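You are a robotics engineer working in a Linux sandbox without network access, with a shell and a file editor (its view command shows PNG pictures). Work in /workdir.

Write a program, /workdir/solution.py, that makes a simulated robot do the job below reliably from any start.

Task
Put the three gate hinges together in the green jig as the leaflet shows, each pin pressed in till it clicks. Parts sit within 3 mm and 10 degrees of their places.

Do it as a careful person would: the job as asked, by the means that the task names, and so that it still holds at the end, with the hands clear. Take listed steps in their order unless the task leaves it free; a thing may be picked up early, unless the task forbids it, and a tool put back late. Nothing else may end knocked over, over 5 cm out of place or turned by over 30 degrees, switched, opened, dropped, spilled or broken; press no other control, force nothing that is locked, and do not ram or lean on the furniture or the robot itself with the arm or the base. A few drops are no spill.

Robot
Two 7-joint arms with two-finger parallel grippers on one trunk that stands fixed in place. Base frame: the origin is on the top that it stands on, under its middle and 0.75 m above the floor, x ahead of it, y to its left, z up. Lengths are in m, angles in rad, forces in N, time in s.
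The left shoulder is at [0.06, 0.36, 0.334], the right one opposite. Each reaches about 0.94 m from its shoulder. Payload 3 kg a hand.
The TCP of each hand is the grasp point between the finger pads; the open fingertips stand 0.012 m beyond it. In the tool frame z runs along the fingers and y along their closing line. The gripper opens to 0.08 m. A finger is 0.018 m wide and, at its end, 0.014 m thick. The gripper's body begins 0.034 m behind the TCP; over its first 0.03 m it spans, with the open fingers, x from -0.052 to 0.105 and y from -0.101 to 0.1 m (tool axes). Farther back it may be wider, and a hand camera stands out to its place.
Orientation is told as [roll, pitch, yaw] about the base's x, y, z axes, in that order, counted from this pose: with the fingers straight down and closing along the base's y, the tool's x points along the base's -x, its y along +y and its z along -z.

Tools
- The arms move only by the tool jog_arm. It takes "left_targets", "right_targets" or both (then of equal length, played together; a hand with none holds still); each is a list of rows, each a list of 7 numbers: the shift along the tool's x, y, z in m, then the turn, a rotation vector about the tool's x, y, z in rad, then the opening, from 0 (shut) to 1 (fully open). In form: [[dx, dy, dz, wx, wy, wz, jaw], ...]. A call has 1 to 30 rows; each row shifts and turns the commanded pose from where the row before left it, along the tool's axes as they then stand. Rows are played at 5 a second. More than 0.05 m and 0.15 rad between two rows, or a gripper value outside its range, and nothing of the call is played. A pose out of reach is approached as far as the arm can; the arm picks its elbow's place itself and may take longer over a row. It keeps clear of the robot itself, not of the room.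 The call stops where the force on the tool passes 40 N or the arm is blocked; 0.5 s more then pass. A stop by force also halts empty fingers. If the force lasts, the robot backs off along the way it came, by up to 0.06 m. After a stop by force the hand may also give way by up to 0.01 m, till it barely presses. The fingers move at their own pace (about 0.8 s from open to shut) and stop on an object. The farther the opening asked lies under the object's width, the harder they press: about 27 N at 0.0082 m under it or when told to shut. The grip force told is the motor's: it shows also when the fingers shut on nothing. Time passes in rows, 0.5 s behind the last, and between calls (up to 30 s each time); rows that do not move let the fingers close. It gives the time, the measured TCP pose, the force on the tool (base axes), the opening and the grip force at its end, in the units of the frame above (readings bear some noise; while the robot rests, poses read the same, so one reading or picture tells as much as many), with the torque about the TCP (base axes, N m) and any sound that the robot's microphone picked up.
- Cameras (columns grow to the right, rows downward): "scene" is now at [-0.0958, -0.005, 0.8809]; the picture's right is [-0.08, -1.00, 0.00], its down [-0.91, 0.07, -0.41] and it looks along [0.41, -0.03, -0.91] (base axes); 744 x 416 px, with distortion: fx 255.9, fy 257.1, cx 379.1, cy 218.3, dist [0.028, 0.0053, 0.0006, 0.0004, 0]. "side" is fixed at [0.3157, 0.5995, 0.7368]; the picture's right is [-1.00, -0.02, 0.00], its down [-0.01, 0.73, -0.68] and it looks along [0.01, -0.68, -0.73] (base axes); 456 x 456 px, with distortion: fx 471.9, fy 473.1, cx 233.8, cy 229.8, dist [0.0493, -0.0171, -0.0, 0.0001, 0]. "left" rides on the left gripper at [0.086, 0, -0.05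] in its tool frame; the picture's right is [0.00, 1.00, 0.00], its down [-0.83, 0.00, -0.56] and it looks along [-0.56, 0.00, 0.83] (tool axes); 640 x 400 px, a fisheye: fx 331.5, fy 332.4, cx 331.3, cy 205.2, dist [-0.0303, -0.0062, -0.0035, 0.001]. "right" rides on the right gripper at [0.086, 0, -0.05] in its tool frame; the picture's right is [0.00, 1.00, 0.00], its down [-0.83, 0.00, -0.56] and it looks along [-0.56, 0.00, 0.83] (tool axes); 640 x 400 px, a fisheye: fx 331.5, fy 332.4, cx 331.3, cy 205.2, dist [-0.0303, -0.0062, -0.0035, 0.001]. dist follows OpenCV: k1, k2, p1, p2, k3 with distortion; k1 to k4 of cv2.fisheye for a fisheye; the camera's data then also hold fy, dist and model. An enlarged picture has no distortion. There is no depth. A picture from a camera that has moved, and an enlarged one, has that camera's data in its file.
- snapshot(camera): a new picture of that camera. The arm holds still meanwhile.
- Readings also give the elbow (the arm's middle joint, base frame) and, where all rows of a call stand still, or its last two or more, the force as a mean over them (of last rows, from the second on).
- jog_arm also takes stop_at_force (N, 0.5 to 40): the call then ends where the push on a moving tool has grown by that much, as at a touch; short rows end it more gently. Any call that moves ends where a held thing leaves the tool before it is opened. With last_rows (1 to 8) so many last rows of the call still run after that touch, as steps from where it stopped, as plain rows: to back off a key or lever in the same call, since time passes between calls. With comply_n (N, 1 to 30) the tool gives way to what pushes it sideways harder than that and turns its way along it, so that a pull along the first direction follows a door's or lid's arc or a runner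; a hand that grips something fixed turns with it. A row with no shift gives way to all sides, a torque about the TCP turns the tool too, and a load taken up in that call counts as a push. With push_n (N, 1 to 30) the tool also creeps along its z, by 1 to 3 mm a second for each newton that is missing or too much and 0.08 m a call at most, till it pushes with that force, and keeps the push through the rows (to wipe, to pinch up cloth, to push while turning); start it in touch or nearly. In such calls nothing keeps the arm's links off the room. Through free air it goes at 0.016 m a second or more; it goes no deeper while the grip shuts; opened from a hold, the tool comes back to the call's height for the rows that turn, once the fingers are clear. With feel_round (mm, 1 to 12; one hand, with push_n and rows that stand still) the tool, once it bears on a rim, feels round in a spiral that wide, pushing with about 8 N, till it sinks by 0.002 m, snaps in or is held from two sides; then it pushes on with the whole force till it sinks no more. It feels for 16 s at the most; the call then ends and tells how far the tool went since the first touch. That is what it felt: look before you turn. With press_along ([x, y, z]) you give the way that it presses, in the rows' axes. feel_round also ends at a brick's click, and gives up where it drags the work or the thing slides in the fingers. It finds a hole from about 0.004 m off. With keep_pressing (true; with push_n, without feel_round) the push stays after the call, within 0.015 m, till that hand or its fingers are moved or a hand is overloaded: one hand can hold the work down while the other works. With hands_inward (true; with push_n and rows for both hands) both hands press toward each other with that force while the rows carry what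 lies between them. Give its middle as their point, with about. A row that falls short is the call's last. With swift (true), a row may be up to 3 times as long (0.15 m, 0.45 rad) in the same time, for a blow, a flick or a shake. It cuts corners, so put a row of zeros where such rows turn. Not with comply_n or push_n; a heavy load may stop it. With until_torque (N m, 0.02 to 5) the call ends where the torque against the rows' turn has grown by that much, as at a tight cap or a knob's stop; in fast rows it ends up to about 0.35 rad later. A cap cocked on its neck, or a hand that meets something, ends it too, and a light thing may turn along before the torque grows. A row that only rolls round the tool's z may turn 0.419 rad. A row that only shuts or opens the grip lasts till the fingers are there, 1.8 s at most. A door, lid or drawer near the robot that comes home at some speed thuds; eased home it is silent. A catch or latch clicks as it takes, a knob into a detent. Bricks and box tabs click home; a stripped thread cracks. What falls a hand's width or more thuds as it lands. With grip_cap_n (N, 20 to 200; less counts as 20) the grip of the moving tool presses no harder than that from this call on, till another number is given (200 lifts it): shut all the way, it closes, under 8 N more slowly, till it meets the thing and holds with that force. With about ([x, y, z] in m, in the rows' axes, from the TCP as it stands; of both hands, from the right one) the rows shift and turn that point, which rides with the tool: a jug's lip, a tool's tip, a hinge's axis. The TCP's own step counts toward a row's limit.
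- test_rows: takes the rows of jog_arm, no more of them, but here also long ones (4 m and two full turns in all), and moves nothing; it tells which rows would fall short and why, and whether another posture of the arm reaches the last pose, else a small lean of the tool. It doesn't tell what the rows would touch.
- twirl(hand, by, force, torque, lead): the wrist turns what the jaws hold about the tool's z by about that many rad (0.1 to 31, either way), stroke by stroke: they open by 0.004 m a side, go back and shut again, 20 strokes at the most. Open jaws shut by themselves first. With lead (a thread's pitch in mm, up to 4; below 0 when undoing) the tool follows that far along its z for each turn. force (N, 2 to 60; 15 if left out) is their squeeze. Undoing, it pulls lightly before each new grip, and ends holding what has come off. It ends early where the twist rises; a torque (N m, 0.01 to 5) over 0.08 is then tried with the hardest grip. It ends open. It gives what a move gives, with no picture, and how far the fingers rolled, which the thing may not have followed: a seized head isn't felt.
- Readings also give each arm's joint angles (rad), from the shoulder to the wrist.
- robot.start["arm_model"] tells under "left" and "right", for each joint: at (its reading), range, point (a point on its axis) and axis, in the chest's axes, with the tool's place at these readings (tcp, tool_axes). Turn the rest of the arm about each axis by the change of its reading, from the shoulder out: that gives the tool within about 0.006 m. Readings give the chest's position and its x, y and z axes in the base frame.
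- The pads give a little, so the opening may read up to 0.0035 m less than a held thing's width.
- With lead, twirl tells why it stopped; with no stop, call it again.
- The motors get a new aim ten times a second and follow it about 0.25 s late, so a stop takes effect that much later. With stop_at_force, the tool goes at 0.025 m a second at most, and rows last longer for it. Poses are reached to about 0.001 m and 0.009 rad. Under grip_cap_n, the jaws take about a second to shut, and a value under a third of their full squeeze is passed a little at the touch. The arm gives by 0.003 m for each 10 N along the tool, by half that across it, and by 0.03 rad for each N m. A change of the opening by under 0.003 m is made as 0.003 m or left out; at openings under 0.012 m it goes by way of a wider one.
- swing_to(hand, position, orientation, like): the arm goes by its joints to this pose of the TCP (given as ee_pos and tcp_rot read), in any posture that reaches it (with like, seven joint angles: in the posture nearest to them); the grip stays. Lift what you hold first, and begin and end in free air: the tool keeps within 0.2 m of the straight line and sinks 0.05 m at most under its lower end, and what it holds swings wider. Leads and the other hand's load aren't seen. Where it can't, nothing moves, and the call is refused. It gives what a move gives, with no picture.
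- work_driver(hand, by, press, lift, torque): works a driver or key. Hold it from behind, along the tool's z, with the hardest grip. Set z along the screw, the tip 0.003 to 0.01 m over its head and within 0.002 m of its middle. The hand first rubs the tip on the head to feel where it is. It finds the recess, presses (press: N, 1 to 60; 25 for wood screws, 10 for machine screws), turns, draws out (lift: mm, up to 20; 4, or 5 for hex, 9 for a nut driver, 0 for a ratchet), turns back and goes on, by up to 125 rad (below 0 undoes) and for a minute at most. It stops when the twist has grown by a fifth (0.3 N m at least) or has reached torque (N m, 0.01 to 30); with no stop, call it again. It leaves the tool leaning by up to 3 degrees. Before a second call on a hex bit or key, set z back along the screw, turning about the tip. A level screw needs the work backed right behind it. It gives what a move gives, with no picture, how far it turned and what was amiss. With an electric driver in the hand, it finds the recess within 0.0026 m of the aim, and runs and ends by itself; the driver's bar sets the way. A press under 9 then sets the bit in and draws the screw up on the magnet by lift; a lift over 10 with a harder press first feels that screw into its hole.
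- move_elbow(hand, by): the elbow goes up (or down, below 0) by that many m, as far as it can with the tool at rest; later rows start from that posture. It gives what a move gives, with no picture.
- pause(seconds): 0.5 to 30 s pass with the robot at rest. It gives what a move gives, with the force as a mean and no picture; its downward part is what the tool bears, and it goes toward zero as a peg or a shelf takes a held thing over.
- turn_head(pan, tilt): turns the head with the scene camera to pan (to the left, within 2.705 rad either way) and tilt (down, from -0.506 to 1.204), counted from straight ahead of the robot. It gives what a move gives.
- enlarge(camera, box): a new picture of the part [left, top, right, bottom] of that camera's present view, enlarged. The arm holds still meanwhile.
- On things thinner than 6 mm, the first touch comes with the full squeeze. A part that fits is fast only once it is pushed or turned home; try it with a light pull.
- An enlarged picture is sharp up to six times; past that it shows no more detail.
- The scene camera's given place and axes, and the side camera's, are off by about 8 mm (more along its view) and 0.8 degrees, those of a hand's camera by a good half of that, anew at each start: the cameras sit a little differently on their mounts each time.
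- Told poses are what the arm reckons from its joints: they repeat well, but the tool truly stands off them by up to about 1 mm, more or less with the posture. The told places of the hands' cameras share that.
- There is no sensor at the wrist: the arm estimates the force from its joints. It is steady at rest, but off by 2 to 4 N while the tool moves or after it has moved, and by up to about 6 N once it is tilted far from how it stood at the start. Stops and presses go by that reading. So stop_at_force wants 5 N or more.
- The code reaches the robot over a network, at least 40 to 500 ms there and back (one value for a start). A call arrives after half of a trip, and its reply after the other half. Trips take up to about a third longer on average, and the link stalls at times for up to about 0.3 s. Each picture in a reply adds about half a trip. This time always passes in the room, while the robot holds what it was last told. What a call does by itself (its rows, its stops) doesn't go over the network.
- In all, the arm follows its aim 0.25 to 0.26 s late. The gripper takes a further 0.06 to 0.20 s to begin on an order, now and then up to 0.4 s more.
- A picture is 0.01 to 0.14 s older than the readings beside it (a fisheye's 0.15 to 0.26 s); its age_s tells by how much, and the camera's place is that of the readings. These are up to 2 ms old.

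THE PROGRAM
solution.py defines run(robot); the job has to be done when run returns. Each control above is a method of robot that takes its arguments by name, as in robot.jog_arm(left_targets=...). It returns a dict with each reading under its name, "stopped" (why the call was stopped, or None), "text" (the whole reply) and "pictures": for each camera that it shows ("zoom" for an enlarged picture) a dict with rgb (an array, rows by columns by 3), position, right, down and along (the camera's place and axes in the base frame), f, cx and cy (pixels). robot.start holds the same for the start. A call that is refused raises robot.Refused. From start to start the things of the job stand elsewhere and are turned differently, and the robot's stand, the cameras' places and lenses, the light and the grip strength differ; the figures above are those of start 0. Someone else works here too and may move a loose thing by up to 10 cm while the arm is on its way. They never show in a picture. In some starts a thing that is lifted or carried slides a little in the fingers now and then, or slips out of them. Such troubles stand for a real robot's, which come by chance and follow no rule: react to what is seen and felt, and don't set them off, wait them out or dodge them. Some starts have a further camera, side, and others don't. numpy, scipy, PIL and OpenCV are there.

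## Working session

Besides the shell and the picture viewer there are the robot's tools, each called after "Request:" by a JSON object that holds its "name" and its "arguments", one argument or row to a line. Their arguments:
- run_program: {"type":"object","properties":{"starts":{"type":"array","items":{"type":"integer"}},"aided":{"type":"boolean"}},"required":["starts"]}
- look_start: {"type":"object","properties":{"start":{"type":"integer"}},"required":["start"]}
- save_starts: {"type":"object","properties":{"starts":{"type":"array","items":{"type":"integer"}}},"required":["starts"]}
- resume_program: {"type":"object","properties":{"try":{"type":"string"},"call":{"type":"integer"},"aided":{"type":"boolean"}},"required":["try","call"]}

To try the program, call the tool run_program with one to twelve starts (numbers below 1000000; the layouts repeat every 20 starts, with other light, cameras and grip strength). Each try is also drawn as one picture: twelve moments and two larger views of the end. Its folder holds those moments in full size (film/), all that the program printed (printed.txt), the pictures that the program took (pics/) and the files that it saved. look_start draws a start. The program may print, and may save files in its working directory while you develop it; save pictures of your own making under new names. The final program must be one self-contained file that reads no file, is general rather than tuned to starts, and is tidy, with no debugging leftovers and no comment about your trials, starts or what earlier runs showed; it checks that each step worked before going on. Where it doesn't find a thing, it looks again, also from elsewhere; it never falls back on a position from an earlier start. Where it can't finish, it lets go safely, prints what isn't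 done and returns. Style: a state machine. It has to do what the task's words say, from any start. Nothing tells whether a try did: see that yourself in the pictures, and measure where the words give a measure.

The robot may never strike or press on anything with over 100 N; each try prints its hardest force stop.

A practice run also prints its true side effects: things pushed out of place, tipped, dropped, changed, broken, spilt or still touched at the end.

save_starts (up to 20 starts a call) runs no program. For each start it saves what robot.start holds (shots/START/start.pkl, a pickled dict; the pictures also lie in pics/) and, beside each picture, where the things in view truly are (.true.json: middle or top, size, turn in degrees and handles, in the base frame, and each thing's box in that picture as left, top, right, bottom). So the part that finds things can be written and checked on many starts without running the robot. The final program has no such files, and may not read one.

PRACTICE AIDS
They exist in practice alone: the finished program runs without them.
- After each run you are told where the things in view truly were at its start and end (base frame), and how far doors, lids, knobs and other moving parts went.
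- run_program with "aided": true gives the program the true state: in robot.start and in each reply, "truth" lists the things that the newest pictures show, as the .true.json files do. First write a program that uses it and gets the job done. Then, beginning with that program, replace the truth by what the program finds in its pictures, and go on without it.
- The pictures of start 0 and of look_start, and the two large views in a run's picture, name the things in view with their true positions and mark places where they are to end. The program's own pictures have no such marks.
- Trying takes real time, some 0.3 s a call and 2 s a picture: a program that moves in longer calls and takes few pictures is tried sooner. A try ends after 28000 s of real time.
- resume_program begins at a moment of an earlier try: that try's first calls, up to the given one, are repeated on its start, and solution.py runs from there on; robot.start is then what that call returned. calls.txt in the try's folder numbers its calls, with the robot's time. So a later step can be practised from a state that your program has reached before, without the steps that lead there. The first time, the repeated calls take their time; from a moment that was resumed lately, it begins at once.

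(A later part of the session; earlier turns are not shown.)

```bash
cd /workdir; cat src/k_job.py
```

```text
# ---------------------------------------------------------------- the job

LIFT, LOOK_GAP, FINGER_PLAY = 0.05, 0.022, 0.014
MOST_TRIES = 20
FOOT_ROOM = 0.15


class State(Enum):
    SURVEY = auto()
    CALIBRATE = auto()
    FIND_PARTS = auto()
    NEXT_PART = auto()
    SEARCH = auto()
    SLIDE_BOARD = auto()
    APPROACH = auto()
    GRASP = auto()
    CARRY = auto()
    INSERT = auto()
    RELEASE = auto()
    CHECK = auto()
    TAMP = auto()
    SET_DOWN = auto()
    LET_GO = auto()
    BACK_OFF = auto()
    INSPECT = auto()
    PARK = auto()
    DONE = auto()


class Job:
    """The state machine. Each state is the method of its name, which gives the next state."""

    def __init__(self, robot):
        self.rig, self.bench = Rig(robot), Bench()
        self.eyes, self.pilot = Eyes(self.rig), Pilot(self.rig, self.bench)
        self.scout = Scout(self.pilot, self.eyes)
        self.surveys, self.inspections, self.slid, self.given_up = 0, 0, False, set()
        self.part = self.hand = self.grip = self.held = self.taken_from = self.goal = None
        self.insertions = 0

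    def run(self):
        state = State.SURVEY
        while state is not State.DONE:
            try:
                state = getattr(self, state.name.lower())()
            except Trouble as trouble:
                print(f"{state.name.lower()}: {trouble}")
                state = self.way_out(state, trouble)
        undone = [part.name for part in self.bench.parts if not part.seated]
        print("Not in place: " + ", ".join(undone) if undone else "All three hinges are together.")

    def way_out(self, state, trouble):
        """The state that follows a step which went wrong."""
        if state is State.PARK:
            return State.DONE
        if self.part is None:
            return State.SURVEY if self.surveys < 3 else State.PARK
        if state is State.FIND_PARTS:
            self.bench.surveyed = True
        if isinstance(trouble, Slipped) and self.held is not None:
            if not self.part.at_home(self.taken_from):
                self.blame_grip()
            self.part.lose(self.rig.tool(self.hand) @ self.held)
            self.forget_load()
        if self.held is not None:
            return State.LET_GO if state is State.SET_DOWN else State.SET_DOWN
        if state is State.SEARCH:
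            self.part.tries += MOST_TRIES // 3
        return State.NEXT_PART if state in (State.SEARCH, State.BACK_OFF) else State.BACK_OFF

    # ------------------------------------------------------------ getting to know the bench

    def survey(self):
        self.surveys += 1
        self.scout.survey((0.21, 0.08, 0.32)[self.surveys - 1])
        return State.CALIBRATE

    def calibrate(self):
        for hand in HANDS[::-1]:
            self.pilot.travel(OTHER[hand], REST_POSTURES[0])
            self.scout.calibrate(hand)
        self.scout.find_leaflet()
        return State.FIND_PARTS

    def find_parts(self):
        self.scout.find_parts()
        return State.NEXT_PART

    def next_part(self):
        """The first part in the leaflet's order that is not in place yet."""
        bench = self.bench
        if not bench.surveyed:
            return State.FIND_PARTS
        for part in bench.parts:
            if part.tries >= MOST_TRIES and not part.seated:
                self.given_up.add(part.size)
            if part.seated or part.size in self.given_up:
                continue
            self.part, self.insertions = part, 0
            part.tries += 1
            if part.frame is None:
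                return State.SEARCH
            if not part.reach and apart(part.frame, bench.jig @ part.seat) < 4 * MM and lean_of(part.frame) < 0.3:
                return State.TAMP
            cramped = part.kind == "washer" and not self.slid and bench.room_for_washers() < FOOT_ROOM
            return State.SLIDE_BOARD if cramped else State.APPROACH
        return State.INSPECT if self.inspections < 3 else State.PARK

    def search(self):
        self.bench.note(self.part, self.scout.search(self.part))
        return State.NEXT_PART

    def slide_board(self):
        """Push the pin board a little away from the arm's foot, so that a hand gets at the washers."""
        bench, rig, gap = self.bench, self.rig, 0.011
        board = bench.board_frame(PIN_BOARD)
        self.slid, away = True, board[:3, 1]
        length = gap + min(0.035, FOOT_ROOM + 0.02 - bench.room_for_washers())
        place = apply(board, (0, -PIN_BLOCK_HALF[1] - gap - FINGER_WIDTH / 2, BOARD_TOP + FINGERTIP + 5 * MM))
        tools = [tool_down(place, yaw_of(board) + side * np.pi / 2, pitch)
                 for side in (-1, 1) for pitch in (0, -0.17, 0.17)]
        self.take_up_either(tools, LIFT, [], FULL_OPENING)
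        if not self.lower([(0.03, 0.01), (0, 0.005)], (8,), 2.5 * MM):
            raise Trouble("the fingers do not get behind the pin block")
        rig.jog(self.hand, shifted(self.goal, length * away), strides=0.002, stop_at_force=15)
        tool = rig.tool(self.hand)
        bench.shift_board(PIN_BOARD, max(0, difference(self.goal, tool)[:3] @ away - gap) * away)
        rig.jog(self.hand, shifted(tool, -0.006 * away), shifted(tool, LIFT * UP - 0.006 * away))
        return State.NEXT_PART

    def take_up_either(self, tools, lift, without, opening):
        """Bring the handier of the empty hands to lift above one of the tool poses, which becomes the goal."""
        choices = [stance for hand in HANDS for stance in self.pilot.stances(hand, tools, lift, without, opening)]
        stance = self.pilot.take_up(sorted(choices, key=lambda stance: stance.cost))
        self.hand, self.goal = stance.hand, stance.tool
        self.rig.set_opening(self.hand, opening)

    # ------------------------------------------------------------ picking up

    def handiest(self, grips):
        """Choose the hand and grip that best serve both where the part is and where it goes; gives the stances."""
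        bench, part, least, choices = self.bench, self.part, np.inf, []
        for grip, hand in product(sorted(grips, key=lambda each: each.cost), HANDS):
            mistrust = part.mistrust(hand, grip)
            cost = grip.cost + 2 * mistrust
            if mistrust > 0.95 or cost + 0.6 > least:
                continue
            opening = grip.width + FINGER_PLAY if part.stored() else None
            here = self.pilot.stances(hand, [part.frame @ tool for tool in grip.tools], LIFT, [part], opening)
            if not here or cost + here[0].cost + 0.3 > least:
                continue
            if grip.rests:
                there = self.pilot.stances(hand, [rest @ grip.tools[0] for rest in grip.rests], LIFT, [part], None)
            else:
                there = self.pilot.stances(hand, [bench.jig @ part.seat @ tool for tool in grip.tools], part.depth + LOOK_GAP,
                                           [part, *bench.stack(part.size)], grip.width + FINGER_PLAY)
            if there and cost + here[0].cost + there[0].cost < least:
                least, choices, self.hand, self.grip = cost + here[0].cost + there[0].cost, here, hand, grip
        return choices

    def choose_grip(self):
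        part = self.part
        for grips in [part.grips()] if part.stored() else loose_grips(self.pilot, part):
            choices = self.handiest(grips)
            if choices:
                return choices
        part.tries, part.bad_grips = part.tries + MOST_TRIES // 4, []
        part.lose(part.frame)
        raise Trouble(f"no grip on the {part.name} is in reach")

    def blame_grip(self):
        self.part.bad_grips.append((self.hand, self.grip.tools[0]))

    def see_lying(self, spread):
        """Take a close look at the part where it should be; notes its place and gives its frame as seen."""
        bench, part = self.bench, self.part
        view = self.eyes.close(self.hand, part.corners(part.frame), 0.004 + 2 * spread)
        screens = bench.screens(part.frame, [part])
        if part.stored():
            tilt = 0.004 if part.reach else 0.015
            spreads, pivot = (spread, spread, 0.7 * MM, tilt, tilt, 15 * spread * (part.reach > 0)), None
            shapes = {other: other.shape if other.reach else other.core
                      for other in bench.parts if other.kind == part.kind and other.stored()}
        else:
            tilt = 0.004 if np.abs(difference(part.plainest(part.frame), part.levelled(part.frame))).max() < 0.03 else 0.03
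            spreads, pivot = (1.5 * spread, 1.5 * spread, 0.7 * MM, tilt, tilt, 15 * spread), part.pivot(part.frame)
            shapes = {part: part.looks(part.frame)}
        fits = {other: locate([view], shape, part.frame, spreads, screens, pivot) for other, shape in shapes.items()}
        best = max(fits, key=lambda other: fits[other][1])
        frame, share = fits[best]
        if share < (SEEN if part.stored() else BARELY):
            # Where a part has left its board untouched, others may have been moved with it.
            bench.surveyed = not part.stored()
            part.false_leads.append(part.frame)
            part.lose(part.frame)
            self.blame_grip()
            raise Trouble(f"the {part.name} is not where it was")
        if best is not part:
            part.frame, part.home, best.frame, best.home = best.frame, best.home, part.frame, part.home
            raise Trouble(f"the {best.name} was taken for the {part.name}")
        if not part.stored() and right_way_round([view], part, frame) is not frame:
            part.frame = part.upright(part.flipped(frame))
            raise Trouble(f"the {part.name} lies the other way round")
        part.frame = part.upright(frame)
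        return frame

    def approach(self):
        part = self.part
        choices = self.choose_grip()
        self.rig.set_opening(self.hand, self.grip.width + (FINGER_PLAY if part.stored() else LOOSE_PLAY))
        try:
            hold = inverse(part.frame) @ self.pilot.take_up(choices).tool
        except Trouble:
            self.blame_grip()
            raise
        self.see_lying(0.002)
        self.goal = part.frame @ hold
        return State.GRASP

    def height_left(self):
        return self.rig.tool(self.hand)[2, 3] - self.goal[2, 3]

    def lower(self, stages, forces, enough):
        """Go down to the goal through (height, stride) stages till a touch. Tells whether it got low enough."""
        for force in forces:
            ahead = [(height, stride) for height, stride in stages if height < self.height_left() - MM] or stages[-1:]
            self.rig.jog(self.hand, *[shifted(self.goal, height * UP) for height, _ in ahead],
                         strides=[stride for _, stride in ahead], stop_at_force=force)
            if self.height_left() < enough:
                return True
        return False

    def rise(self, height):
        """Go straight up, till the hand is that high above the goal."""
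        self.rig.jog(self.hand, shifted(self.rig.tool(self.hand), (height - self.height_left()) * UP), strides=0.015)

    def grasp(self):
        rig, part, hand = self.rig, self.part, self.hand
        # Round a loose part the fingers creep on to what it lies on, for the deepest hold.
        stages = [(0, 0.01)] if part.stored() else [(0.02, 0.01), (5 * MM, 4 * MM), (-2 * MM, MM)]
        if not self.lower([(0.04, 0.01), *stages], (8, 12), 2.5 * MM):
            self.blame_grip()
            raise Trouble(f"the fingers do not get round the {part.name}")
        frame = part.frame if self.grip.rests else self.see_lying(0.001)
        self.held, self.taken_from, part.frame = inverse(rig.tool(hand)) @ frame, part.frame, None
        rig.set_opening(hand, 0.0)
        rig.jog(hand, shifted(rig.tool(hand), LIFT * UP))
        self.see_held(2.5 if self.grip.rests else 1.0)
        return State.SET_DOWN if self.grip.rests else State.CARRY

    def see_held(self, doubt=1.0):
        """Check that the part is in the hand, and note how it sits there: it may have slid down."""
        part, hand = self.part, self.hand
        if self.rig.opening(hand) < max(0.4 * MM, self.grip.width - 4 * MM):
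            raise Slipped(f"the {part.name} is not in the hand")
        spreads = doubt * np.array([1.2 * MM, MM, 1.5 * MM, 0.015, 0.05, 0.06 * (part.reach > 0 or doubt > 1)])
        sags = np.arange(5) * 4 * MM
        for _ in range(3):
            view = self.eyes.close(hand, part.corners(self.rig.tool(hand) @ self.held))
            before = view.tool @ self.held
            fits = [locate([view], part.shape, shifted(before, -sag * UP), spreads, pivot=view.tool) for sag in sags]
            frame, share = fits[np.argmax([share for _, share in fits] - 6 * sags)]
            self.held = inverse(view.tool) @ frame
            if np.abs(part.corners(frame) - part.corners(before)).max() < 2 * MM:
                break
        self.pilot.load[hand] = part.balls(self.held)
        if share < 0.3:
            raise Trouble(f"the {part.name} does not sit in the hand as it should")

    def forget_load(self):
        self.held, self.pilot.load[self.hand] = None, np.zeros((0, 4))

    # ------------------------------------------------------------ putting in

    def bring_over(self, frames, lift, without, opening=None):
        """Carry the part to lift above one of the frames; gives that frame."""
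        tools = [frame @ inverse(self.held) for frame in frames]
        try:
            return self.pilot.take_up(self.pilot.stances(self.hand, tools, lift, without, opening)).tool @ self.held
        except Trouble as trouble:
            if not isinstance(trouble, Slipped):
                self.blame_grip()
            raise

    def see_socket(self, part):
        """A close view of the part's place in the jig, and the jig's frame in it; None if the jig is not there."""
        bench, y = self.bench, SOCKETS[part.size, 1]
        seat = bench.jig @ part.seat
        points = [apply(seat, rectangle(-0.022, 0.022, -0.022, 0.022, part.depth)),
                  apply(bench.jig, rectangle(-0.035, 0.04, y - 0.022, y + 0.022, 0.015))]
        if self.held is None:
            points += [part.corners(shifted(seat, lift * UP)) for lift in (0, part.hang_heights()[-1])]
        view = self.eyes.close(self.hand, np.concatenate(points), 0.002)
        screens = bench.screens(seat) + ([] if self.held is None else [(part.shape, view.tool @ self.held)])
        jig, share = locate([view], bench.jig_shape, bench.jig, (1.5 * MM, 1.5 * MM, 0.7 * MM, 0.003, 0.003, 0.005), screens)
        if share < SEEN:
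            return view, None
        if apart(jig, bench.jig) > 2 * MM:
            bench.place_jig(standing(*jig[:2, 3], 0, yaw_of(jig)))
        return view, jig

    def see_seat(self):
        """Where the part's seat is, by a close look past the held part; None if the jig is not there."""
        bench, part = self.bench, self.part
        view, jig = self.see_socket(part)
        if jig is None:
            return None
        seat, stack = jig @ part.seat, bench.stack(part.size)
        if stack:
            base = stack[min(1, len(stack) - 1)]
            screens = [(part.shape, view.tool @ self.held), (bench.jig_shape, jig)]
            screens += [(other.shape, jig @ other.seat) for other in stack if other is not base]
            spreads = (0.6 * MM, 0.6 * MM, (1.5 if base.kind == "pin" else 0.4) * MM, 0.01, 0.01, 0.02 * (base.reach > 0))
            frame, share = locate([view], base.shape, jig @ base.seat, spreads, screens)
            if share > SEEN:
                seat[:2, 3] = apply(frame, base.height * UP)[:2]
        return seat

    def carry(self):
        bench, part = self.bench, self.part
        self.insertions += 1
        if self.insertions > 4:
            raise Trouble(f"the {part.name} does not go in")
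        seat = bench.jig @ part.seat
        spins = [0] if part.reach else np.arange(18) * np.pi / 9
        spin = inverse(seat) @ self.bring_over([seat @ standing(0, 0, 0, yaw) for yaw in spins],
                                               part.depth + LOOK_GAP, bench.stack(part.size), self.grip.width + 0.01)
        self.see_held()
        seat = self.see_seat()
        if seat is None:
            self.scout.find_jig_again()
            return State.CARRY
        self.goal = seat @ spin @ inverse(self.held)
        return State.INSERT

    def insert(self):
        part, rig = self.part, self.rig
        rig.clicked = False
        rig.jog(self.hand, *[shifted(self.goal, (part.depth + gap) * UP) for gap in (0.015, 0.006)])
        stages = [(part.depth + 2 * MM, 4 * MM), (part.depth - 4 * MM, 2 * MM), (part.stand_off + 3 * MM, 5 * MM),
                  (part.stand_off if part.kind == "washer" else -MM, 1.5 * MM)]
        # A washer is safe to let go once it is over the pin.
        enough = part.depth - 3 * MM if part.kind == "washer" else part.stand_off + 2.5 * MM
        if not self.lower(stages, (10, 14, 18), enough) and not rig.clicked:
            # A part that has slid in the fingers is deeper in than the hand's place tells.
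            seat = self.goal @ self.held
            self.see_held()
            self.goal = seat @ inverse(self.held)
            if self.height_left() > enough:
                self.rise(part.depth + LOOK_GAP)
                return State.CARRY
        self.press_home((16, 22, 28))
        return State.RELEASE

    def press_home(self, forces):
        """Press a pin down, harder each time, till it clicks."""
        for force in forces:
            if self.part.kind == "pin" and not self.rig.clicked:
                self.rig.push_down(self.hand, force)

    def release(self):
        part = self.part
        self.rig.set_opening(self.hand, self.grip.width + 0.01)
        self.forget_load()
        part.frame = self.bench.jig @ part.seat
        self.rise(part.depth + LOOK_GAP)
        return State.TAMP if part.kind == "pin" and not self.rig.clicked else State.CHECK

    def tamp(self):
        """Push a pin home with the tips of the shut fingers, or a washer with the tips astride its pin."""
        part, bench, jig = self.part, self.bench, self.bench.jig
        top = apply(jig @ part.seat, (part.height + FINGERTIP) * UP)
        opening = 0.0 if part.kind == "pin" else 2 * PIN_RADIUS[part.size] + 4 * MM
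        self.take_up_either([tool_down(top, yaw) for yaw in np.arange(24) * np.pi / 12],
                            part.depth + LOOK_GAP, [*bench.stack(part.size), part], opening)
        _, seen = self.see_socket(part)
        if seen is not None and apart(seen, jig) < 5 * MM:
            self.goal, self.rig.clicked = seen @ inverse(jig) @ self.goal, False
            self.lower([(part.depth + 0.004, 0.006), (0, 0.003)], (10, 14), part.stand_off + 2.5 * MM)
            self.press_home((22, 30))
            self.rise(part.depth + LOOK_GAP)
        self.rig.set_opening(self.hand, 0.04)
        return State.CHECK

    def see_in_jig(self, part):
        """Look how the part sits in the jig, and note it."""
        bench = self.bench
        view, jig = self.see_socket(part)
        if jig is None:
            self.hand = self.scout.find_jig_again()
            view, jig = self.see_socket(part)
        if jig is None:
            raise Trouble("the jig is not in sight")
        seat, spreads = jig @ part.seat, (MM, MM, 1.5 * MM, 0.02, 0.02, 0.04 * (part.reach > 0))
        screens = [(bench.jig_shape, jig), *bench.screens(seat, [part])]
        fits = [locate([view], part.shape, shifted(seat, lift * UP), spreads, screens) for lift in part.hang_heights()]
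        fits = [(frame, share - 3 * abs(frame[2, 3] - seat[2, 3])) for frame, share in fits
                if share > part.convincing and frame[2, 3] > seat[2, 3] - 2 * MM]
        if fits:
            bench.note(part, bench.jig @ inverse(jig) @ max(fits, key=lambda fit: fit[1])[0])
        else:
            part.lose(seat)
        if not part.seated:
            print(f"The {part.name} does not sit as it should.")

    def check(self):
        self.see_in_jig(self.part)
        return State.NEXT_PART

    def inspect(self):
        """Look at each hinge once more, now that all are done."""
        bench = self.bench
        self.inspections += 1
        tops = [bench.stack(size)[-1] for size in range(3) if bench.stack(size)]
        self.hand = self.scout.hover(HANDS, bench.jig[:3, 3], 0.36)
        for part in tops:
            self.see_in_jig(part)
        return State.PARK if all(part.seated for part in tops) else State.NEXT_PART

    # ------------------------------------------------------------ getting out of trouble

    def set_down(self):
        """Bring the held part over a spare place if its grip does not suit its seat, else to where it was."""
        rig, hand, rests = self.rig, self.hand, self.grip.rests
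        rig.jog(hand, shifted(rig.tool(hand), 0.03 * UP))
        frame = self.bring_over(rests or [self.taken_from], LIFT, [] if rests else self.bench.stack(self.part.size))
        self.see_held(2.0)
        rig.jog(hand, shifted(frame @ inverse(self.held), LIFT * UP), stop_at_force=12)
        return State.LET_GO

    def let_go(self):
        """Lower the held part till it rests; where it then is has to be seen anew."""
        part, held, tool = self.part, self.held, self.rig.tool(self.hand)
        self.goal = shifted(tool, -part.points(tool @ held)[:, 2].min() * UP)
        self.forget_load()
        try:
            self.lower([(0.03, 0.008), (0.005, 0.003), (-3 * MM, 1.5 * MM)], (8,), 0.0)
        finally:
            part.lose(self.rig.tool(self.hand) @ held)
        return State.BACK_OFF

    def back_off(self):
        """Open the hand and lift it clear."""
        if self.hand:
            self.rig.set_opening(self.hand, max(self.rig.aim[self.hand], self.rig.opening(self.hand) + 0.01, 0.03))
            tool = self.rig.tool(self.hand)
            self.rig.jog(self.hand, shifted(tool, np.clip(0.15 - tool[2, 3], 0, 0.06) * UP), strides=0.02)
        return State.NEXT_PART

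    def park(self):
        for hand in sorted(HANDS, key=lambda each: each != self.hand):
            self.pilot.travel(hand, REST_POSTURES[0])
        return State.DONE


def run(robot):
    Job(robot).run()
```

```bash
cd /workdir; cat src/a_head.py src/b_geom.py src/e_rig.py src/f_shape.py src/h_sight.py
```

```text
"""Assemble three lift-off gate hinges in their jig."""

from collections import namedtuple
from enum import Enum, auto
from itertools import product

import cv2
import numpy as np
from scipy.ndimage import gaussian_filter1d, maximum_filter, maximum_filter1d, minimum_filter1d
from scipy.optimize import least_squares, linear_sum_assignment
from scipy.spatial.transform import Rotation

HANDS = ("left", "right")
OTHER = {"left": "right", "right": "left"}
UP = np.array([0.0, 0.0, 1.0])
MM = 0.001


# ---------------------------------------------------------------- poses

POINTING_DOWN = np.diag([-1.0, 1.0, -1.0])


def unit(v):
    return v / (np.linalg.norm(v, axis=-1, keepdims=True) + 1e-12)


def wrap(angle):
    return (angle + np.pi) % (2 * np.pi) - np.pi


def turn(rotvec):
    return Rotation.from_rotvec(rotvec).as_matrix()


def about_z(angle):
    return turn(np.multiply.outer(angle, UP))


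def transposed(m):
    return np.swapaxes(m, -1, -2)


def pose(place=(0, 0, 0), axes=np.eye(3)):
    result = np.eye(4)
    result[:3, :3], result[:3, 3] = axes, place
    return result


def standing(x, y, z, yaw=0.0):
    return pose((x, y, z), about_z(yaw))


def tool_down(place, yaw, pitch=0.0):
    return pose(place, about_z(yaw) @ POINTING_DOWN @ turn((0, pitch, 0)))


def shifted(frame, by):
    return pose(by) @ frame


def inverse(frame):
    return np.linalg.inv(frame)


def apply(frame, points):
    return np.asarray(points) @ frame[:3, :3].T + frame[:3, 3]


def yaw_of(frame):
    return np.arctan2(frame[1, 0], frame[0, 0])


def lean_of(frame):
    return np.arccos(np.clip(frame[2, 2], -1, 1))


def difference(a, b):
    """Shift and turn that lead from pose a to pose b, in the outer axes."""
    return np.r_[b[:3, 3] - a[:3, 3], Rotation.from_matrix(b[:3, :3] @ a[:3, :3].T).as_rotvec()]


def apart(a, b):
    """The level distance between two frames."""
    return np.linalg.norm(a[:2, 3] - b[:2, 3])


def nudged(frame, step):
    """The pose shifted and turned about its own origin, in the outer axes."""
    return pose(frame[:3, 3] + step[:3], turn(step[3:]) @ frame[:3, :3])


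# ---------------------------------------------------------------- robot

FULL_OPENING = 0.08
REST_POSTURES = np.array([(a, -0.45, heading - a, 2.0, 0, 1.55, 0)
                          for a, heading in ((0, 0), (.3, 0), (-.3, 0), (.6, 0), (-.6, 0), (1., 0), (-1., 0))])


class Trouble(Exception):
    """A step did not go as intended."""


class Slipped(Trouble):
    """The part is no longer between the fingers."""


class Rig:
    """The two arms, moved in the base frame."""

    def __init__(self, robot):
        self.robot, self.reading = robot, robot.start
        self.aim, self.clicked = {hand: FULL_OPENING for hand in HANDS}, False

    def call(self, tool, **arguments):
        try:
            reply = getattr(self.robot, tool)(**arguments)
        except self.robot.Refused as refusal:
            raise Trouble(f"{tool} was refused: {refusal}") from None
        if "left_ee_pos" in reply:
            self.reading = reply
        self.clicked |= any(sound in str(reply.get("heard")) for sound in ("snap", "click"))
        if "left the tool" in (reply["stopped"] or ""):
            raise Slipped("the part slipped out of the fingers")
        return reply

    def tool(self, hand):
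        axes = Rotation.from_euler("xyz", self.reading[hand + "_tcp_rot"]).as_matrix()
        return pose(self.reading[hand + "_ee_pos"], axes @ POINTING_DOWN)

    def joints(self, hand):
        return np.array(self.reading[hand + "_joint angles"])

    def opening(self, hand):
        return self.reading[hand + "_gripper_width"]

    def play(self, hand, rows, tool="jog_arm", **options):
        jaw = float(np.clip(self.aim[hand] / FULL_OPENING, 0, 1))
        return self.call(tool, **{hand + "_targets": [[*map(float, row), jaw] for row in rows]}, **options)

    def rows(self, hand, goals, strides):
        """Rows, no longer than the strides, that lead the tool straight from pose to pose."""
        tool, rows = self.tool(hand), []
        for goal, stride in zip(goals, np.broadcast_to(strides, len(goals))):
            gap = difference(tool, goal)
            count = 1 + int(max(np.linalg.norm(gap[:3]) / stride, np.linalg.norm(gap[3:]) / 0.1))
            axes = turn(np.outer(np.arange(count) / count, gap[3:])) @ tool[:3, :3]
            rows.extend(np.c_[gap[:3] @ axes, gap[3:] @ axes] / count)
            tool = goal
        return rows

    def jog(self, hand, *goals, strides=0.01, **options):
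        return self.play(hand, self.rows(hand, goals, strides), **options)

    def reaches(self, hand, goal):
        return "fall short" not in self.play(hand, self.rows(hand, [goal], 0.02), "test_rows")["text"]

    def push_down(self, hand, force):
        down = -UP @ self.tool(hand)[:3, :3]
        self.play(hand, np.zeros((8, 6)), push_n=force, press_along=down.tolist())

    def set_opening(self, hand, opening):
        self.aim[hand] = opening
        self.play(hand, np.zeros((1, 6)))

    def swing(self, hand, joints):
        """Move the joints straight to a posture, in pieces short enough for the robot to accept.

        Gives how far the joints ended from it."""
        way = np.linspace(self.joints(hand), joints, 25)
        tools = link_frames(hand, way)[:, 8]
        done, end = 0, len(way) - 1
        while done < end:
            places = tools[done:end + 1, :3, 3]
            stray = np.linalg.norm(places - np.linspace(places[0], places[-1], len(places)), axis=1).max()
            if stray > 0.15 or places[:, 2].min() < places[[0, -1], 2].min() - 0.035:
                end -= 1
                continue
            angles = Rotation.from_matrix(tools[end, :3, :3] @ POINTING_DOWN).as_euler("xyz")
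            try:
                reply = self.call("swing_to", hand=hand, position=tools[end, :3, 3].tolist(),
                                  orientation=angles.tolist(), like=way[end].tolist())
            except Trouble as trouble:
                if isinstance(trouble, Slipped) or end == done + 1 or np.abs(way[end] - way[done]).max() < 0.25:
                    raise
                end = done + max(1, (end - done) // 3)
                continue
            if reply["stopped"]:
                raise Trouble(reply["stopped"])
            done, end = end, len(way) - 1
        return np.abs(self.joints(hand) - joints).max()


# ---------------------------------------------------------------- shapes

RAY_STEPS = np.geomspace(0.001, 0.16, 44)


class Shape:
    """The edges and the solid pieces of a thing, in its own frame.

    Seen side on, rings show as short strokes: they get fewer points then, and the sides of rods get more."""

    def __init__(self, side_on=False):
        self.edges, self.solids, self.rods, self.balls = [], [], [], []
        self.ring_thinning, self.side_count = (3, 28) if side_on else (1, 12)

    def line(self, a, b, count=12):
        a, b = np.array(a, float), np.array(b, float)
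        self.edges.append(np.c_[np.linspace(a, b, count + 2)[1:-1], np.tile(unit(b - a), (count, 1))])

    def frame(self, corners, count=12):
        for a, b in zip(corners, np.roll(corners, 1, 0)):
            self.line(a, b, count)

    def ring(self, radius, z, centre=(0, 0), gap=0.0, count=48):
        count //= self.ring_thinning
        angle = gap + (np.arange(count) + 0.5) * 2 * (np.pi - gap) / count
        out = np.c_[np.cos(angle), np.sin(angle), 0 * angle]
        self.edges.append(np.c_[(*centre, z) + radius * out, np.cross(UP, out)])

    def hole(self, centre, radius, count=14):
        """The rim of a hole that runs along y."""
        out = turn(np.outer(np.arange(count) * 2 * np.pi / count, (0, 1, 0))) @ UP
        self.edges.append(np.c_[centre + radius * out, np.cross((0, 1, 0), out)])

    def slab(self, low, high):
        def inside(points, margin):
            return np.all([(axis > a - margin) & (axis < b + margin) for axis, a, b in zip(points, low, high)], axis=0)
        self.solids.append(inside)

    def rod(self, radius, low, high, centre=(0, 0), bore=-1.0, outlined=True):
        def inside(points, margin):
            x, y, z = points
            out = np.sqrt((x - centre[0]) ** 2 + (y - centre[1]) ** 2)
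            return (out < radius + margin) & (out > bore - margin) & (z > low - margin) & (z < high + margin)
        self.solids.append(inside)
        if outlined:
            self.rods.append((radius, low, high, np.array(centre)))

    def ball(self, radius, z):
        def inside(points, margin):
            return points[0] ** 2 + points[1] ** 2 + (points[2] - z) ** 2 < (radius + margin) ** 2
        self.solids.append(inside)
        self.balls.append((radius, z * UP))

    def outline(self, eye):
        """Points and directions of the edges, with the silhouettes seen from eye."""
        extra = Shape()
        for radius, low, high, centre in self.rods:
            dx, dy = eye[:2] - centre
            spread = np.arccos(min(1.0, radius / np.hypot(dx, dy)))
            for angle in np.arctan2(dy, dx) + np.array([-spread, spread]):
                side = centre + radius * np.array([np.cos(angle), np.sin(angle)])
                extra.line((*side, low), (*side, high), self.side_count)
        for radius, centre in self.balls:
            toward, near = unit(eye - centre), radius / np.linalg.norm(eye - centre)
            across = unit(np.cross(toward, (0.01, 0.02, 1)))
            out = turn(np.outer(np.arange(40) * np.pi / 20, toward)) @ across
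            extra.edges.append(np.c_[centre + radius * (near * toward + np.sqrt(1 - near ** 2) * out), np.cross(toward, out)])
        edges = np.concatenate(self.edges + extra.edges)
        return edges[:, :3], edges[:, 3:]

    def holds(self, points, margin=0.0):
        """Which points lie in this shape, grown by margin."""
        axes, held = np.ascontiguousarray(np.moveaxis(points, -1, 0)), np.zeros(points.shape[:-1], bool)
        for inside in self.solids:
            held |= inside(axes, margin)
        return held

    def hides(self, points, eye, margin):
        """Which points lie behind this shape, grown by margin."""
        return self.holds(points[:, None] + unit(eye - points)[:, None] * RAY_STEPS[:, None], margin).any(1)


# ---------------------------------------------------------------- fitting shapes to pictures

DIRECTIONS = 12


def camera_pose(picture):
    axes = Rotation.from_matrix(np.array([picture[k] for k in ("right", "down", "along")], float).T)
    return pose(picture["position"], axes.as_matrix())


def sample(image, pixels):
    pixels = np.asarray(pixels, np.float32)
    values = cv2.remap(image, pixels[..., 0], pixels[..., 1], cv2.INTER_LINEAR, borderMode=cv2.BORDER_REPLICATE)
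    return values.astype(np.float32)


def edge_maps(image):
    """For each direction of an edge's normal, how clearly each pixel shows such an edge (0 to 1)."""
    image = cv2.GaussianBlur(np.sqrt(image.astype(np.float32) + 10), (0, 0), 0.6)
    gx, gy = (cv2.Sobel(image, cv2.CV_32F, 1 - i, i, scale=1 / 8) for i in range(2))
    xx, xy, yy = (gx * gx).sum(2), (gx * gy).sum(2), (gy * gy).sum(2)
    size = np.sqrt(xx + yy) + 1e-6
    clear = size / (size + 0.08 + cv2.blur(size, (7, 7)))
    angle = np.arange(DIRECTIONS, dtype=np.float32)[:, None, None] * np.float32(np.pi / DIRECTIONS)
    along = (xx * np.cos(angle) ** 2 + xy * np.sin(2 * angle) + yy * np.sin(angle) ** 2) / size ** 2
    along *= along
    return clear * (along * along * along - 0.15)


class View:
    """A picture from a hand camera, with the pose that the arm reckons for it."""

    def __init__(self, picture, told_mount, mount, opening):
        self.image = np.ascontiguousarray(picture["rgb"], np.uint8)
        self.tool = camera_pose(picture) @ inverse(told_mount)
        self.mount, self.opening = mount, opening
        self.focal = np.array([picture["f"], picture.get("fy", picture["f"])])
        self.centre = np.array([picture["cx"], picture["cy"]])
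        self.fisheye = picture["dist"] if picture.get("model") == "fisheye" else None
        self.size = np.array(self.image.shape[1::-1])

    @property
    def camera(self):
        return self.tool @ self.mount

    def pixels(self, points):
        """Where points, given in the camera's frame, show in the picture."""
        if self.fisheye is None:
            return points[..., :2] / np.maximum(points[..., 2:], 1e-3) * self.focal + self.centre
        out = np.linalg.norm(points[..., :2], axis=-1, keepdims=True) + 1e-9
        angle = np.arctan2(out, points[..., 2:])
        bent = angle * np.polyval([*self.fisheye[::-1], 1], angle ** 2)
        return points[..., :2] * bent / out * self.focal + self.centre

    def holds(self, pixels, border=3):
        return ((pixels > border) & (pixels < self.size - 1 - border)).all(-1)


class Trace:
    """The edges of a shape that a view shows, if the shape stands at a given frame."""

    def __init__(self, view, shape, frame, screens):
        self.view = view
        camera = view.camera
        eye = apply(inverse(frame), camera[:3, 3])
        points, ways = shape.outline(eye)
        local = inverse(camera) @ frame
        shown = np.flatnonzero(view.holds(view.pixels(apply(local, points))))
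        shown = shown[~shape.hides(points[shown], eye, -0.1 * MM)]
        for other, place in [*screens, (gripper_shape(view.opening), view.tool)]:
            into = inverse(place) @ frame
            shown = shown[~other.hides(apply(into, points[shown]), apply(into, eye), 0.0)]
        self.shown, self.points, self.ways = shown, points[shown], ways[shown]
        self.scale = view.focal[0] / np.median(np.linalg.norm(points - eye, axis=1))

    def pixels(self, local):
        return self.view.pixels(apply(local, self.points))

    def normals(self, local):
        way = self.view.pixels(apply(local, self.points + 0.1 * MM * self.ways)) - self.pixels(local)
        return unit(way[:, ::-1] * (1, -1))

    def offsets(self, local, reach):
        """How far across each edge point the picture shows an edge (pixels), and how clearly."""
        if not len(self.points):
            return np.zeros(0), np.zeros(0)
        pixels, normals = self.pixels(local), self.normals(local)
        reach = max(reach * self.scale, 0.9)
        pace = max(1.0, reach / 6)
        steps = pace * np.arange(-int(2.5 * reach / pace) - 5, int(2.5 * reach / pace) + 6)
        across = pixels[:, None] + steps[:, None] * normals[:, None]
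        along = normals[:, None, ::-1] * (1, -1) * max(0.8, 0.2 * MM * self.scale)
        profile = sum(sample(self.view.image, across + k * along) for k in range(-2, 3)) / 5
        profile = gaussian_filter1d(profile, 1.0, axis=1, mode="nearest")
        slope = np.linalg.norm(np.gradient(profile, axis=1), axis=2) / np.sqrt(profile.mean(2) + 10)
        before, at, after = slope[:, :-2], slope[:, 1:-1], slope[:, 2:]
        floor = minimum_filter1d(slope, 9, axis=1)[:, 1:-1]
        rise = (at - floor) * ((at > before) & (at >= after))
        clear = rise ** 2 / (rise ** 2 + (0.1 + 0.15 * maximum_filter1d(slope, 9, axis=1)[:, 1:-1]) ** 2)
        places = steps[1:-1] + pace * np.clip((after - before) / (4 * at - 2 * before - 2 * after + 1e-9), -1, 1)
        best = np.arange(len(pixels)), (clear * np.exp(-0.5 * (places / reach) ** 2)).argmax(1)
        return places[best], clear[best]


def settle(traces, locals_of, values, spreads, reaches=(0.8 * MM, 0.5 * MM, 0.3 * MM, 0.2 * MM)):
    """Adjust values till the traces lie on edges; locals_of(values) gives their frames in the cameras.

    Values are expected within spreads of zero. Gives them with the share of edge points that is borne out."""
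    values = np.array(values, float)
    for reach in reaches:
        rows, gaps, weights, widths = [], [], [], []
        trials = [locals_of(values + step) for step in np.diag(np.full(len(values), 1e-5))]
        for i, (trace, local) in enumerate(zip(traces, locals_of(values))):
            gap, clear = trace.offsets(local, reach)
            moves = np.stack([trace.pixels(trial[i]) for trial in trials], 2) - trace.pixels(local)[..., None]
            rows.append(np.einsum("ni,nij->nj", trace.normals(local), moves) / 1e-5 / trace.scale)
            gaps.append(gap / trace.scale)
            weights.append(clear)
            widths.append(np.full(len(gap), 0.6 / trace.scale))
        rows, gaps, weights, widths = map(np.concatenate, (rows, gaps, weights, widths))
        step = np.zeros(len(values))
        for narrowing in (1.0, 0.7, 0.5, 0.5):
            width = np.maximum(reach * narrowing, widths)
            weight = weights / (1 + ((gaps - rows @ step) / width) ** 2) ** 2 / (4 * width) ** 2
            normal = rows.T @ (weight[:, None] * rows) + np.diag(spreads ** -2.0)
            step = np.linalg.solve(normal, rows.T @ (weight * gaps) - values / spreads ** 2)
        values = values + step
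    borne = weights * np.exp(-0.5 * ((gaps - rows @ step) / np.maximum(0.15 * MM, widths)) ** 2)
    return values, borne.sum() / max(len(borne), 30)


def weakest_share(views, shape, frame, screens):
    """The share of edge points that is borne out, of those that run in the direction where it is least.

    Each view may be off a little by itself."""
    angles, borne, total = np.arange(6) * np.pi / 6, 0.0, 5.0
    for view in views:
        trace, local = Trace(view, shape, frame, screens), inverse(view.camera) @ frame
        shift, _ = settle([trace], lambda values: [shifted(local, (*values, 0))], np.zeros(2), np.full(2, 0.25 * MM),
                          (0.5 * MM, 0.3 * MM, 0.2 * MM))
        local = shifted(local, (*shift, 0))
        gaps, clear = trace.offsets(local, 0.2 * MM)
        weights = (unit(trace.normals(local) @ view.camera[:2, :2].T) @ (np.cos(angles), np.sin(angles))) ** 8
        borne += clear * np.exp(-0.5 * (gaps / max(0.6, 0.2 * MM * trace.scale)) ** 2) @ weights
        total += weights.sum(0)
    return (borne / total).min()


def likely_shifts(traces, locals_of, spreads, grain, count):
    """The few sets of values, within about twice their spreads, that best lay the traces on edges."""
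    origin, random, tables = np.zeros(len(spreads)), np.random.default_rng(0), []
    trials = [locals_of(step * 0.1) for step in np.diag(spreads)]
    for i, (trace, local) in enumerate(zip(traces, locals_of(origin))):
        shrink = min(1.0, 1 / (grain * trace.scale))
        maps = edge_maps(cv2.resize(trace.view.image, None, fx=shrink, fy=shrink, interpolation=cv2.INTER_AREA))
        normals, pixels = trace.normals(local), trace.pixels(local)
        layer = np.round(np.arctan2(normals[:, 1], normals[:, 0]) * DIRECTIONS / np.pi).astype(int) % DIRECTIONS
        moves = np.stack([trace.pixels(trial[i]) - pixels for trial in trials]) * 10 * shrink
        tables.append((np.pad(maps, ((0, 0), (1, 1), (1, 1))), layer, (pixels + 0.5) * shrink + 1, moves))

    def merits(shifts):
        total = 0.0
        for maps, layer, pixels, moves in tables:
            places = (pixels + np.tensordot(shifts, moves, 1)).astype(int)
            columns, rows = np.clip(places[..., 0], 0, maps.shape[2] - 1), np.clip(places[..., 1], 0, maps.shape[1] - 1)
            total = total + maps[layer, rows, columns].sum(1)
        return total / max(30, sum(len(table[1]) for table in tables)) - 0.004 * (shifts ** 2).sum(1)

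    moves = np.concatenate([table[3] for table in tables], 1).reshape(len(spreads), -1)
    metric = moves @ moves.T / max(1, moves.shape[1] / 2)
    blur = np.linalg.cholesky(np.linalg.inv(metric + np.eye(len(spreads))))
    shifts = random.normal(size=(4000, len(spreads))) * random.uniform(0.3, 1.5, (4000, 1))
    for keep, wander in ((200, 2.0), (100, 1.0), (60, 0.5)):
        shifts = shifts[np.argsort(-merits(shifts))[:keep]]
        near = np.repeat(shifts, 10, 0)
        shifts = np.r_[shifts, near + wander * random.normal(size=near.shape) @ blur.T]
    found = []
    for shift in shifts[np.argsort(-merits(shifts))]:
        if len(found) < count and all((shift - other) @ metric @ (shift - other) > 1 for other in found):
            found.append(shift)
    return [shift * spreads for shift in found]


def locate(views, shape, frame, spreads, screens=(), pivot=None, grain=0.7 * MM):
    """The frame near the given one in which the views best show the shape, and how well they do (0 to 1).

    spreads tell how far off it may be: three shifts along, then three turns about, the axes of the pivot."""
    spreads, pivot = np.maximum(spreads, 1e-6), pose(frame[:3, 3]) if pivot is None else pivot
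    on_pivot = inverse(pivot) @ frame

    def placed(values):
        return pivot @ pose(values[:3], turn(values[3:])) @ on_pivot

    def locals_of(values):
        return [inverse(view.camera) @ placed(values) for view in views]

    def traces_at(values):
        return [Trace(view, shape, placed(values), screens) for view in views]

    origin = np.zeros(6)
    traces = traces_at(origin)
    if sum(len(trace.points) for trace in traces) < 10:
        return frame, 0.0
    fits = [settle(traces_at(values), locals_of, values, spreads)
            for values in likely_shifts(traces, locals_of, spreads, grain, 4)]
    fits.append(settle(traces, locals_of, origin, spreads))
    values, _ = max(fits, key=lambda fit: fit[1] - 0.004 * ((fit[0] / spreads) ** 2).sum())
    values, share = settle(traces_at(values), locals_of, values, spreads, (0.3 * MM, 0.2 * MM, 0.2 * MM))
    return placed(values), share
```

```bash
cd /workdir; cat src/i_pilot.py; cat drop3.py; cat dev.sh rec.sh build.sh; cat ov.py
```

```text
# ---------------------------------------------------------------- choosing postures and ways

Stance = namedtuple("Stance", "cost slack hand joints park tool")
LEAST_SLACK = -0.002


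def stances(hand, now, tools, lift, boxes, opening):
    """Postures lift above any of the tool poses, from which the hand can go straight down to it; best first.

    now holds the present joint angles of both arms. The other arm is parked elsewhere where that helps."""
    frames, on_hand = link_frames(hand, now[hand]), BALL_LINK >= 7
    body = apply(inverse(frames[0, 8]), ball_places(frames, BALL_LINK[on_hand], BALLS[on_hand])[0])
    gaps = box_gaps(np.array([apply(tool, body) for tool in tools]), BALLS[on_hand, 3], FIXTURES + boxes)
    found = [postures(hand, tool, 90) if gap > GAP_THINGS + LEAST_SLACK else np.zeros((0, 7)) for tool, gap in zip(tools, gaps)]
    goals, joints = np.repeat(tools, [len(rows) for rows in found], 0), np.concatenate(found)
    usable = (joint_room(joints) > GAP_JOINT) & (np.abs(joints[:, 0]) < 2.2)
    goals, joints, result = goals[usable], joints[usable], []
    effort = 0.02 * np.abs(joints - now[hand]).sum(1) + 0.12 * joints[:, 4] ** 2 + 2 * np.maximum(0, joints[:, 3] - 2.8)

    def cramp(slack):
        return 100 * np.maximum(0, 0.015 - slack) + 200 * np.maximum(0, 0.006 - slack)

    for index, park in enumerate([now[OTHER[hand]], *REST_POSTURES] if len(joints) else []):
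        space = Space(hand, park, boxes, finger_balls(opening))
        slack = space.slack(joints)
        best = np.argsort(effort + cramp(slack))[:30]
        best = best[slack[best] > LEAST_SLACK]
        if len(best):
            tracks = glide(hand, joints[best], pose(lift * UP) @ goals[best])
            slack = space.slack(tracks.reshape(-1, 7)).reshape(len(best), -1).min(1)
            haste = np.abs(np.diff(tracks, axis=1)).max((1, 2))
            costs = effort[best] + cramp(slack) + 3 * haste + 0.2 * (index > 0)
            result += [Stance(cost, room, hand, track[-1], park, goal)
                       for cost, room, track, goal, pace in zip(costs, slack, tracks, goals[best], haste)
                       if room > LEAST_SLACK and pace < 0.25]
        if any(stance.slack > 0.013 for stance in result):
            break
        if index == 0 and Space(hand, None, boxes, space.extra).slack(joints).max() < max(
                [LEAST_SLACK] + [stance.slack + 0.002 for stance in result]):
            break
    return sorted(result, key=lambda stance: stance.cost)


class Pilot:
    """Brings a hand from one place of work to the next."""

    def __init__(self, rig, bench):
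        self.rig, self.bench = rig, bench
        self.load = {hand: np.zeros((0, 4)) for hand in HANDS}

    def stances(self, hand, tools, lift=0.0, without=(), opening=FULL_OPENING):
        now = {each: self.rig.joints(each) for each in HANDS}
        return stances(hand, now, tools, lift, self.bench.boxes(without), opening)

    def travel(self, hand, joints):
        """Swing an arm to a posture, round the things and the other arm."""
        extra = np.r_[finger_balls(self.rig.opening(hand)), self.load[hand]]
        for _ in range(3):
            if np.abs(self.rig.joints(hand) - joints).max() < 0.03:
                return
            space = Space(hand, self.rig.joints(OTHER[hand]), self.bench.boxes(), extra, boldness=0.5)
            way = space.route(self.rig.joints(hand), joints)
            if way is None:
                raise Trouble(f"the {hand} arm has no free way")
            if all(self.rig.swing(hand, posture) < 0.25 or posture is way[-1] for posture in way):
                return
        raise Trouble(f"the {hand} arm does not follow its way")

    def take_up(self, choices):
        """Go to the first of the stances that the robot accepts."""
        trouble = Trouble("no posture reaches the place")
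        for _ in range(5):
            if not choices:
                break
            stance = choices[0]
            try:
                if Space(OTHER[stance.hand], self.rig.joints(stance.hand), [], finger_balls(FULL_OPENING)).slack(stance.park) < 0:
                    self.travel(stance.hand, REST_POSTURES[0])
                self.travel(OTHER[stance.hand], stance.park)
                self.travel(stance.hand, stance.joints)
                if self.rig.reaches(stance.hand, stance.tool):
                    self.rig.call("pause", seconds=0.5)
                    return stance
            except Slipped:
                raise
            except Trouble as error:
                trouble = error
            choices = [other for other in choices if np.abs(other.joints - stance.joints).max() > 0.3]
        raise trouble


class Eyes:
    """The hand cameras."""

    def __init__(self, rig):
        pictures = rig.robot.start["pictures"]
        self.rig, self.told = rig, {hand: inverse(rig.tool(hand)) @ camera_pose(pictures[hand]) for hand in HANDS}
        self.mount = dict(self.told)
        self.lens = {hand: self.view_of(hand, pictures[hand]) for hand in HANDS}

    def view_of(self, hand, picture):
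        return View(picture, self.told[hand], self.mount[hand], self.rig.opening(hand))

    def part_of(self, hand, box):
        return self.view_of(hand, self.rig.call("enlarge", camera=hand, box=[int(value) for value in box])["pictures"]["zoom"])

    def tiles(self, hand, side=150):
        """Enlarged views of the middle of the picture, above the fingers."""
        left = self.lens[hand].centre[0] - 1.5 * side
        return [self.part_of(hand, (left + i * side, j * side, left + (i + 1) * side, (j + 1) * side))
                for i, j in product(range(3), range(2))]

    def whole(self, hand):
        return self.view_of(hand, self.rig.call("snapshot", camera=hand)["pictures"][hand])

    def close(self, hand, points, margin=0.006):
        """An enlarged view of the points, with a margin round them."""
        lens = self.lens[hand]
        points = np.reshape(points, (-1, 1, 3)) + margin * np.r_[np.eye(3), -np.eye(3)]
        pixels = lens.pixels(apply(inverse(self.rig.tool(hand) @ self.mount[hand]), points.reshape(-1, 3)))
        low, high = np.clip(pixels.min(0), 0, lens.size), np.clip(pixels.max(0), 0, lens.size)
        half = np.clip((high - low).max() / 2, 54, lens.size.min() / 2)
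        middle = np.clip((low + high) / 2, half, lens.size - half)
        return self.part_of(hand, (*(middle - half), *(middle + half)))

TNAME={'pin':'hinge pin','washer':'nylon washer','lower leaf':'lower leaf','upper leaf':'upper leaf'}

KEEP_RGB=False
def fling(self,rng):
    """let the held part fall somewhere on its way to the seat"""
    rig,part,hand=self.rig,self.part,self.hand
    tool=rig.tool(hand); to=shifted(self.bench.jig@part.seat@inverse(self.held),(part.depth+LOOK_GAP)*UP)
    d=to[:3,3]-tool[:3,3]; s=rng.uniform(.1,.95); v=rng.uniform(.01,.04)
    T=shifted(tool,d*s-2*v*unit(d)+rng.normal(size=3)*(.02,.01,0)); T[2,3]=max(T[2,3],tool[2,3])+rng.uniform(0,.03)
    for up in (0,.03,.06,.09):
        try:
            tools=[pose(T[:3,3]+up*UP,about_z(a)@T[:3,:3]) for a in rng.uniform(-1,1,6)]
            sp=Space(hand,rig.joints(OTHER[hand]),self.bench.boxes(),np.r_[finger_balls(.04),self.pilot.load[hand]],1.)
            ch=[c for c in self.pilot.stances(hand,tools,opening=.04)[:20] if sp.slack(glide(hand,c.joints,shifted(c.tool,4*v*unit(d)))[0]).min()>0.002]
            self.pilot.take_up(ch)
            rig.aim[hand]=self.grip.width+.014
            rig.play(hand,rig.rows(hand,[shifted(rig.tool(hand),4*v*unit(d))],v*1.01)); break
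        except Trouble as e: print(e)
    rig.set_opening(hand,self.grip.width+.014)
    print('# DROP',part.name,'s %.2f v %.2f'%(s,v*5),rig.tool(hand)[:3,3],'call',self.rig.robot.n)
def _pack(v):
    d=dict(v.__dict__); d['image']=cv2.imencode('.jpg',v.image,[cv2.IMWRITE_JPEG_QUALITY,98,cv2.IMWRITE_JPEG_SAMPLING_FACTOR,cv2.IMWRITE_JPEG_SAMPLING_FACTOR_444])[1]; return d
def draw(view,items,screens=(),up=1):
    im=np.clip(view.image,0,255).astype(np.uint8).copy()
    if up!=1: im=cv2.resize(im,None,fx=up,fy=up,interpolation=cv2.INTER_CUBIC)
    for shape,frame in items:
        t=Trace(view,shape,frame,screens); loc=inverse(view.camera)@frame
        gap,clear=t.offsets(loc,.2*MM); ok=clear*np.exp(-.5*(gap/max(.6,.15*MM*t.scale))**2)
        for p,o in zip(t.pixels(loc),ok): cv2.circle(im,tuple(int(v*16) for v in (p+.5)*up-.5),20,(0,255,255) if o>.4 else (255,0,0),-1,cv2.LINE_AA,4)
    return im

CHANCE={'lower leaf':.5,'pin':.4,'washer':.2,'upper leaf':.5}
_carry=Job.carry
def _drop(self):
    part=self.part; rng=np.random.default_rng(int(self.rig.reading['time_s']*10))
    if hasattr(part,'rolled') or rng.uniform()>CHANCE[part.kind]:
        part.rolled=True; return _carry(self)
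    part.rolled=True; fling(self,rng); raise Slipped('forced drop of '+part.name)
Job.carry=_drop

def _truth(spy,part):
    nm=SIZES[part.size]+' '+TNAME[part.kind]
    for n,k,r in spy.log[:-12:-1]:
        for y in r.get('truth',[]):
            if y['name']==nm: return y
def _tell(spy,part,frame):
    y=_truth(spy,part)
    return ('at%s lean%.0f'%(np.round(apply(frame,part.middle),3),np.degrees(lean_of(frame))) if frame is not None else '')+(' TRUE %s t%d'%(y['centre'],y['tilt']) if y else '')
def _state(bench): return dict(jig=bench.jig,leaflet=bench.leaflet,parts=[(p.frame,p.home,p.seated) for p in bench.parts])
_fallen=fallen
def fallen(bench,part,views,place):
    global locate
    keep,locate=locate,_locate
    try: q,f=_fallen(bench,part,views,place)
    finally: locate=keep
    n=_JOB.rig.robot.n; print('!! look',n,np.round(place[:2],2),'q%.2f'%q,_tell(_JOB.rig.robot,part,f))
    _pickle.dump(dict(_state(bench),index=bench.parts.index(part),place=place,views=[_pack(v) for v in views],true=_truth(_JOB.rig.robot,part),lost=part.lost_at,fit=(q,f),joints={h:_JOB.rig.joints(h) for h in HANDS}),open('look%04d.pkl'%n,'wb'))
    return q,f
_chg=Scout.changes
def _changes(self):
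    vf,got=self.view_from,[]
    self.view_from=lambda *a:(got.append(vf(*a)),got[-1])[1]
    try: r=_chg(self)
    finally: del self.view_from
    print('!! changes',np.round(r[:4,:2],2).tolist())
    _pickle.dump(dict(_state(self.bench),index=self.bench.parts.index(_JOB.part),old=[_pack(v) for _,v in self.overview],new=[_pack(v) for v in got],true=_truth(self.rig.robot,_JOB.part)),open('chg%04d.pkl'%self.rig.robot.n,'wb'))
    return r
Scout.changes=_changes
_init=Job.__init__
def _jinit(self,robot):
    global _JOB
    _JOB=self; _init(self,robot)
Job.__init__=_jinit
_close=Eyes.close
def _eclose(self,*a,**k):
    self.last=_close(self,*a,**k); return self.last
Eyes.close=_eclose
def _shot(job,tag,frame):
    if frame is not None: cv2.imwrite('o%04d_%s.jpg'%(job.rig.robot.n,tag),draw(job.eyes.last,[(job.part.shape,frame)])[...,::-1])
_sl=Job.see_lying
def _see_lying(self,s):
    p=self.part; st=p.stored()
    try: return _sl(self,s)
    finally:
        if not st: _shot(self,'lying',p.frame if p.frame is not None else p.lost_at); print('# lying',_tell(self.rig.robot,p,p.frame))
Job.see_lying=_see_lying
_sh2=Job.see_held
def _see_held2(self,*a):
    try: return _sh2(self,*a)
    finally:
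        if self.grip.rests: f=self.rig.tool(self.hand)@self.held; _shot(self,'held',f); print('# held',_tell(self.rig.robot,self.part,f))
Job.see_held=_see_held2
_cg2=Job.choose_grip
def _choose2(self):
    c=_cg2(self)
    if not self.part.stored(): print('!! grip',self.rig.robot.n,gname(self))
    return c
Job.choose_grip=_choose2
#!/bin/bash
cd /workdir; ./build.sh src/[a-k]_*.py harness2.py "$@" harness.py && python3 -c "import solution"
#!/bin/bash
for d in "$@"; do echo "## $d"; grep -E '^!!|^[a-z_]+: |^The |^Not in|^All three|Traceback|Error|^# held|passed its limit|real time' $d/printed.txt | sed -E 's/^!! //; s/ leaf//; s/^  (\[[0-9]+\]).*(at [0-9]+ N).*/\1 \2/; s/ +/ /g; s/0\./\./g; s/, / /g' | cut -c1-${W:-110}; done
#!/bin/bash
cd /workdir; cat "$@" > solution.py
import sys,glob,cv2,numpy as np
ims=[]
for a in sys.argv[1:]:
    r,ns=a.split(':')
    fs=sorted(glob.glob(f'runs/{r}/o*.jpg'))
    for n in ns.split(','):
        f=next(f for f in fs if int(f.split('/o')[1][:4])>=int(n)); im=cv2.resize(cv2.imread(f),(380,380),interpolation=cv2.INTER_AREA)
        cv2.putText(im,f.split('/')[-1][:-4],(4,16),0,.55,(0,0,255),1); ims.append(im)
while len(ims)%4: ims.append(0*ims[0])
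cv2.imwrite('pics/z.png',np.vstack([np.hstack(ims[i:i+4]) for i in range(0,len(ims),4)]))
```

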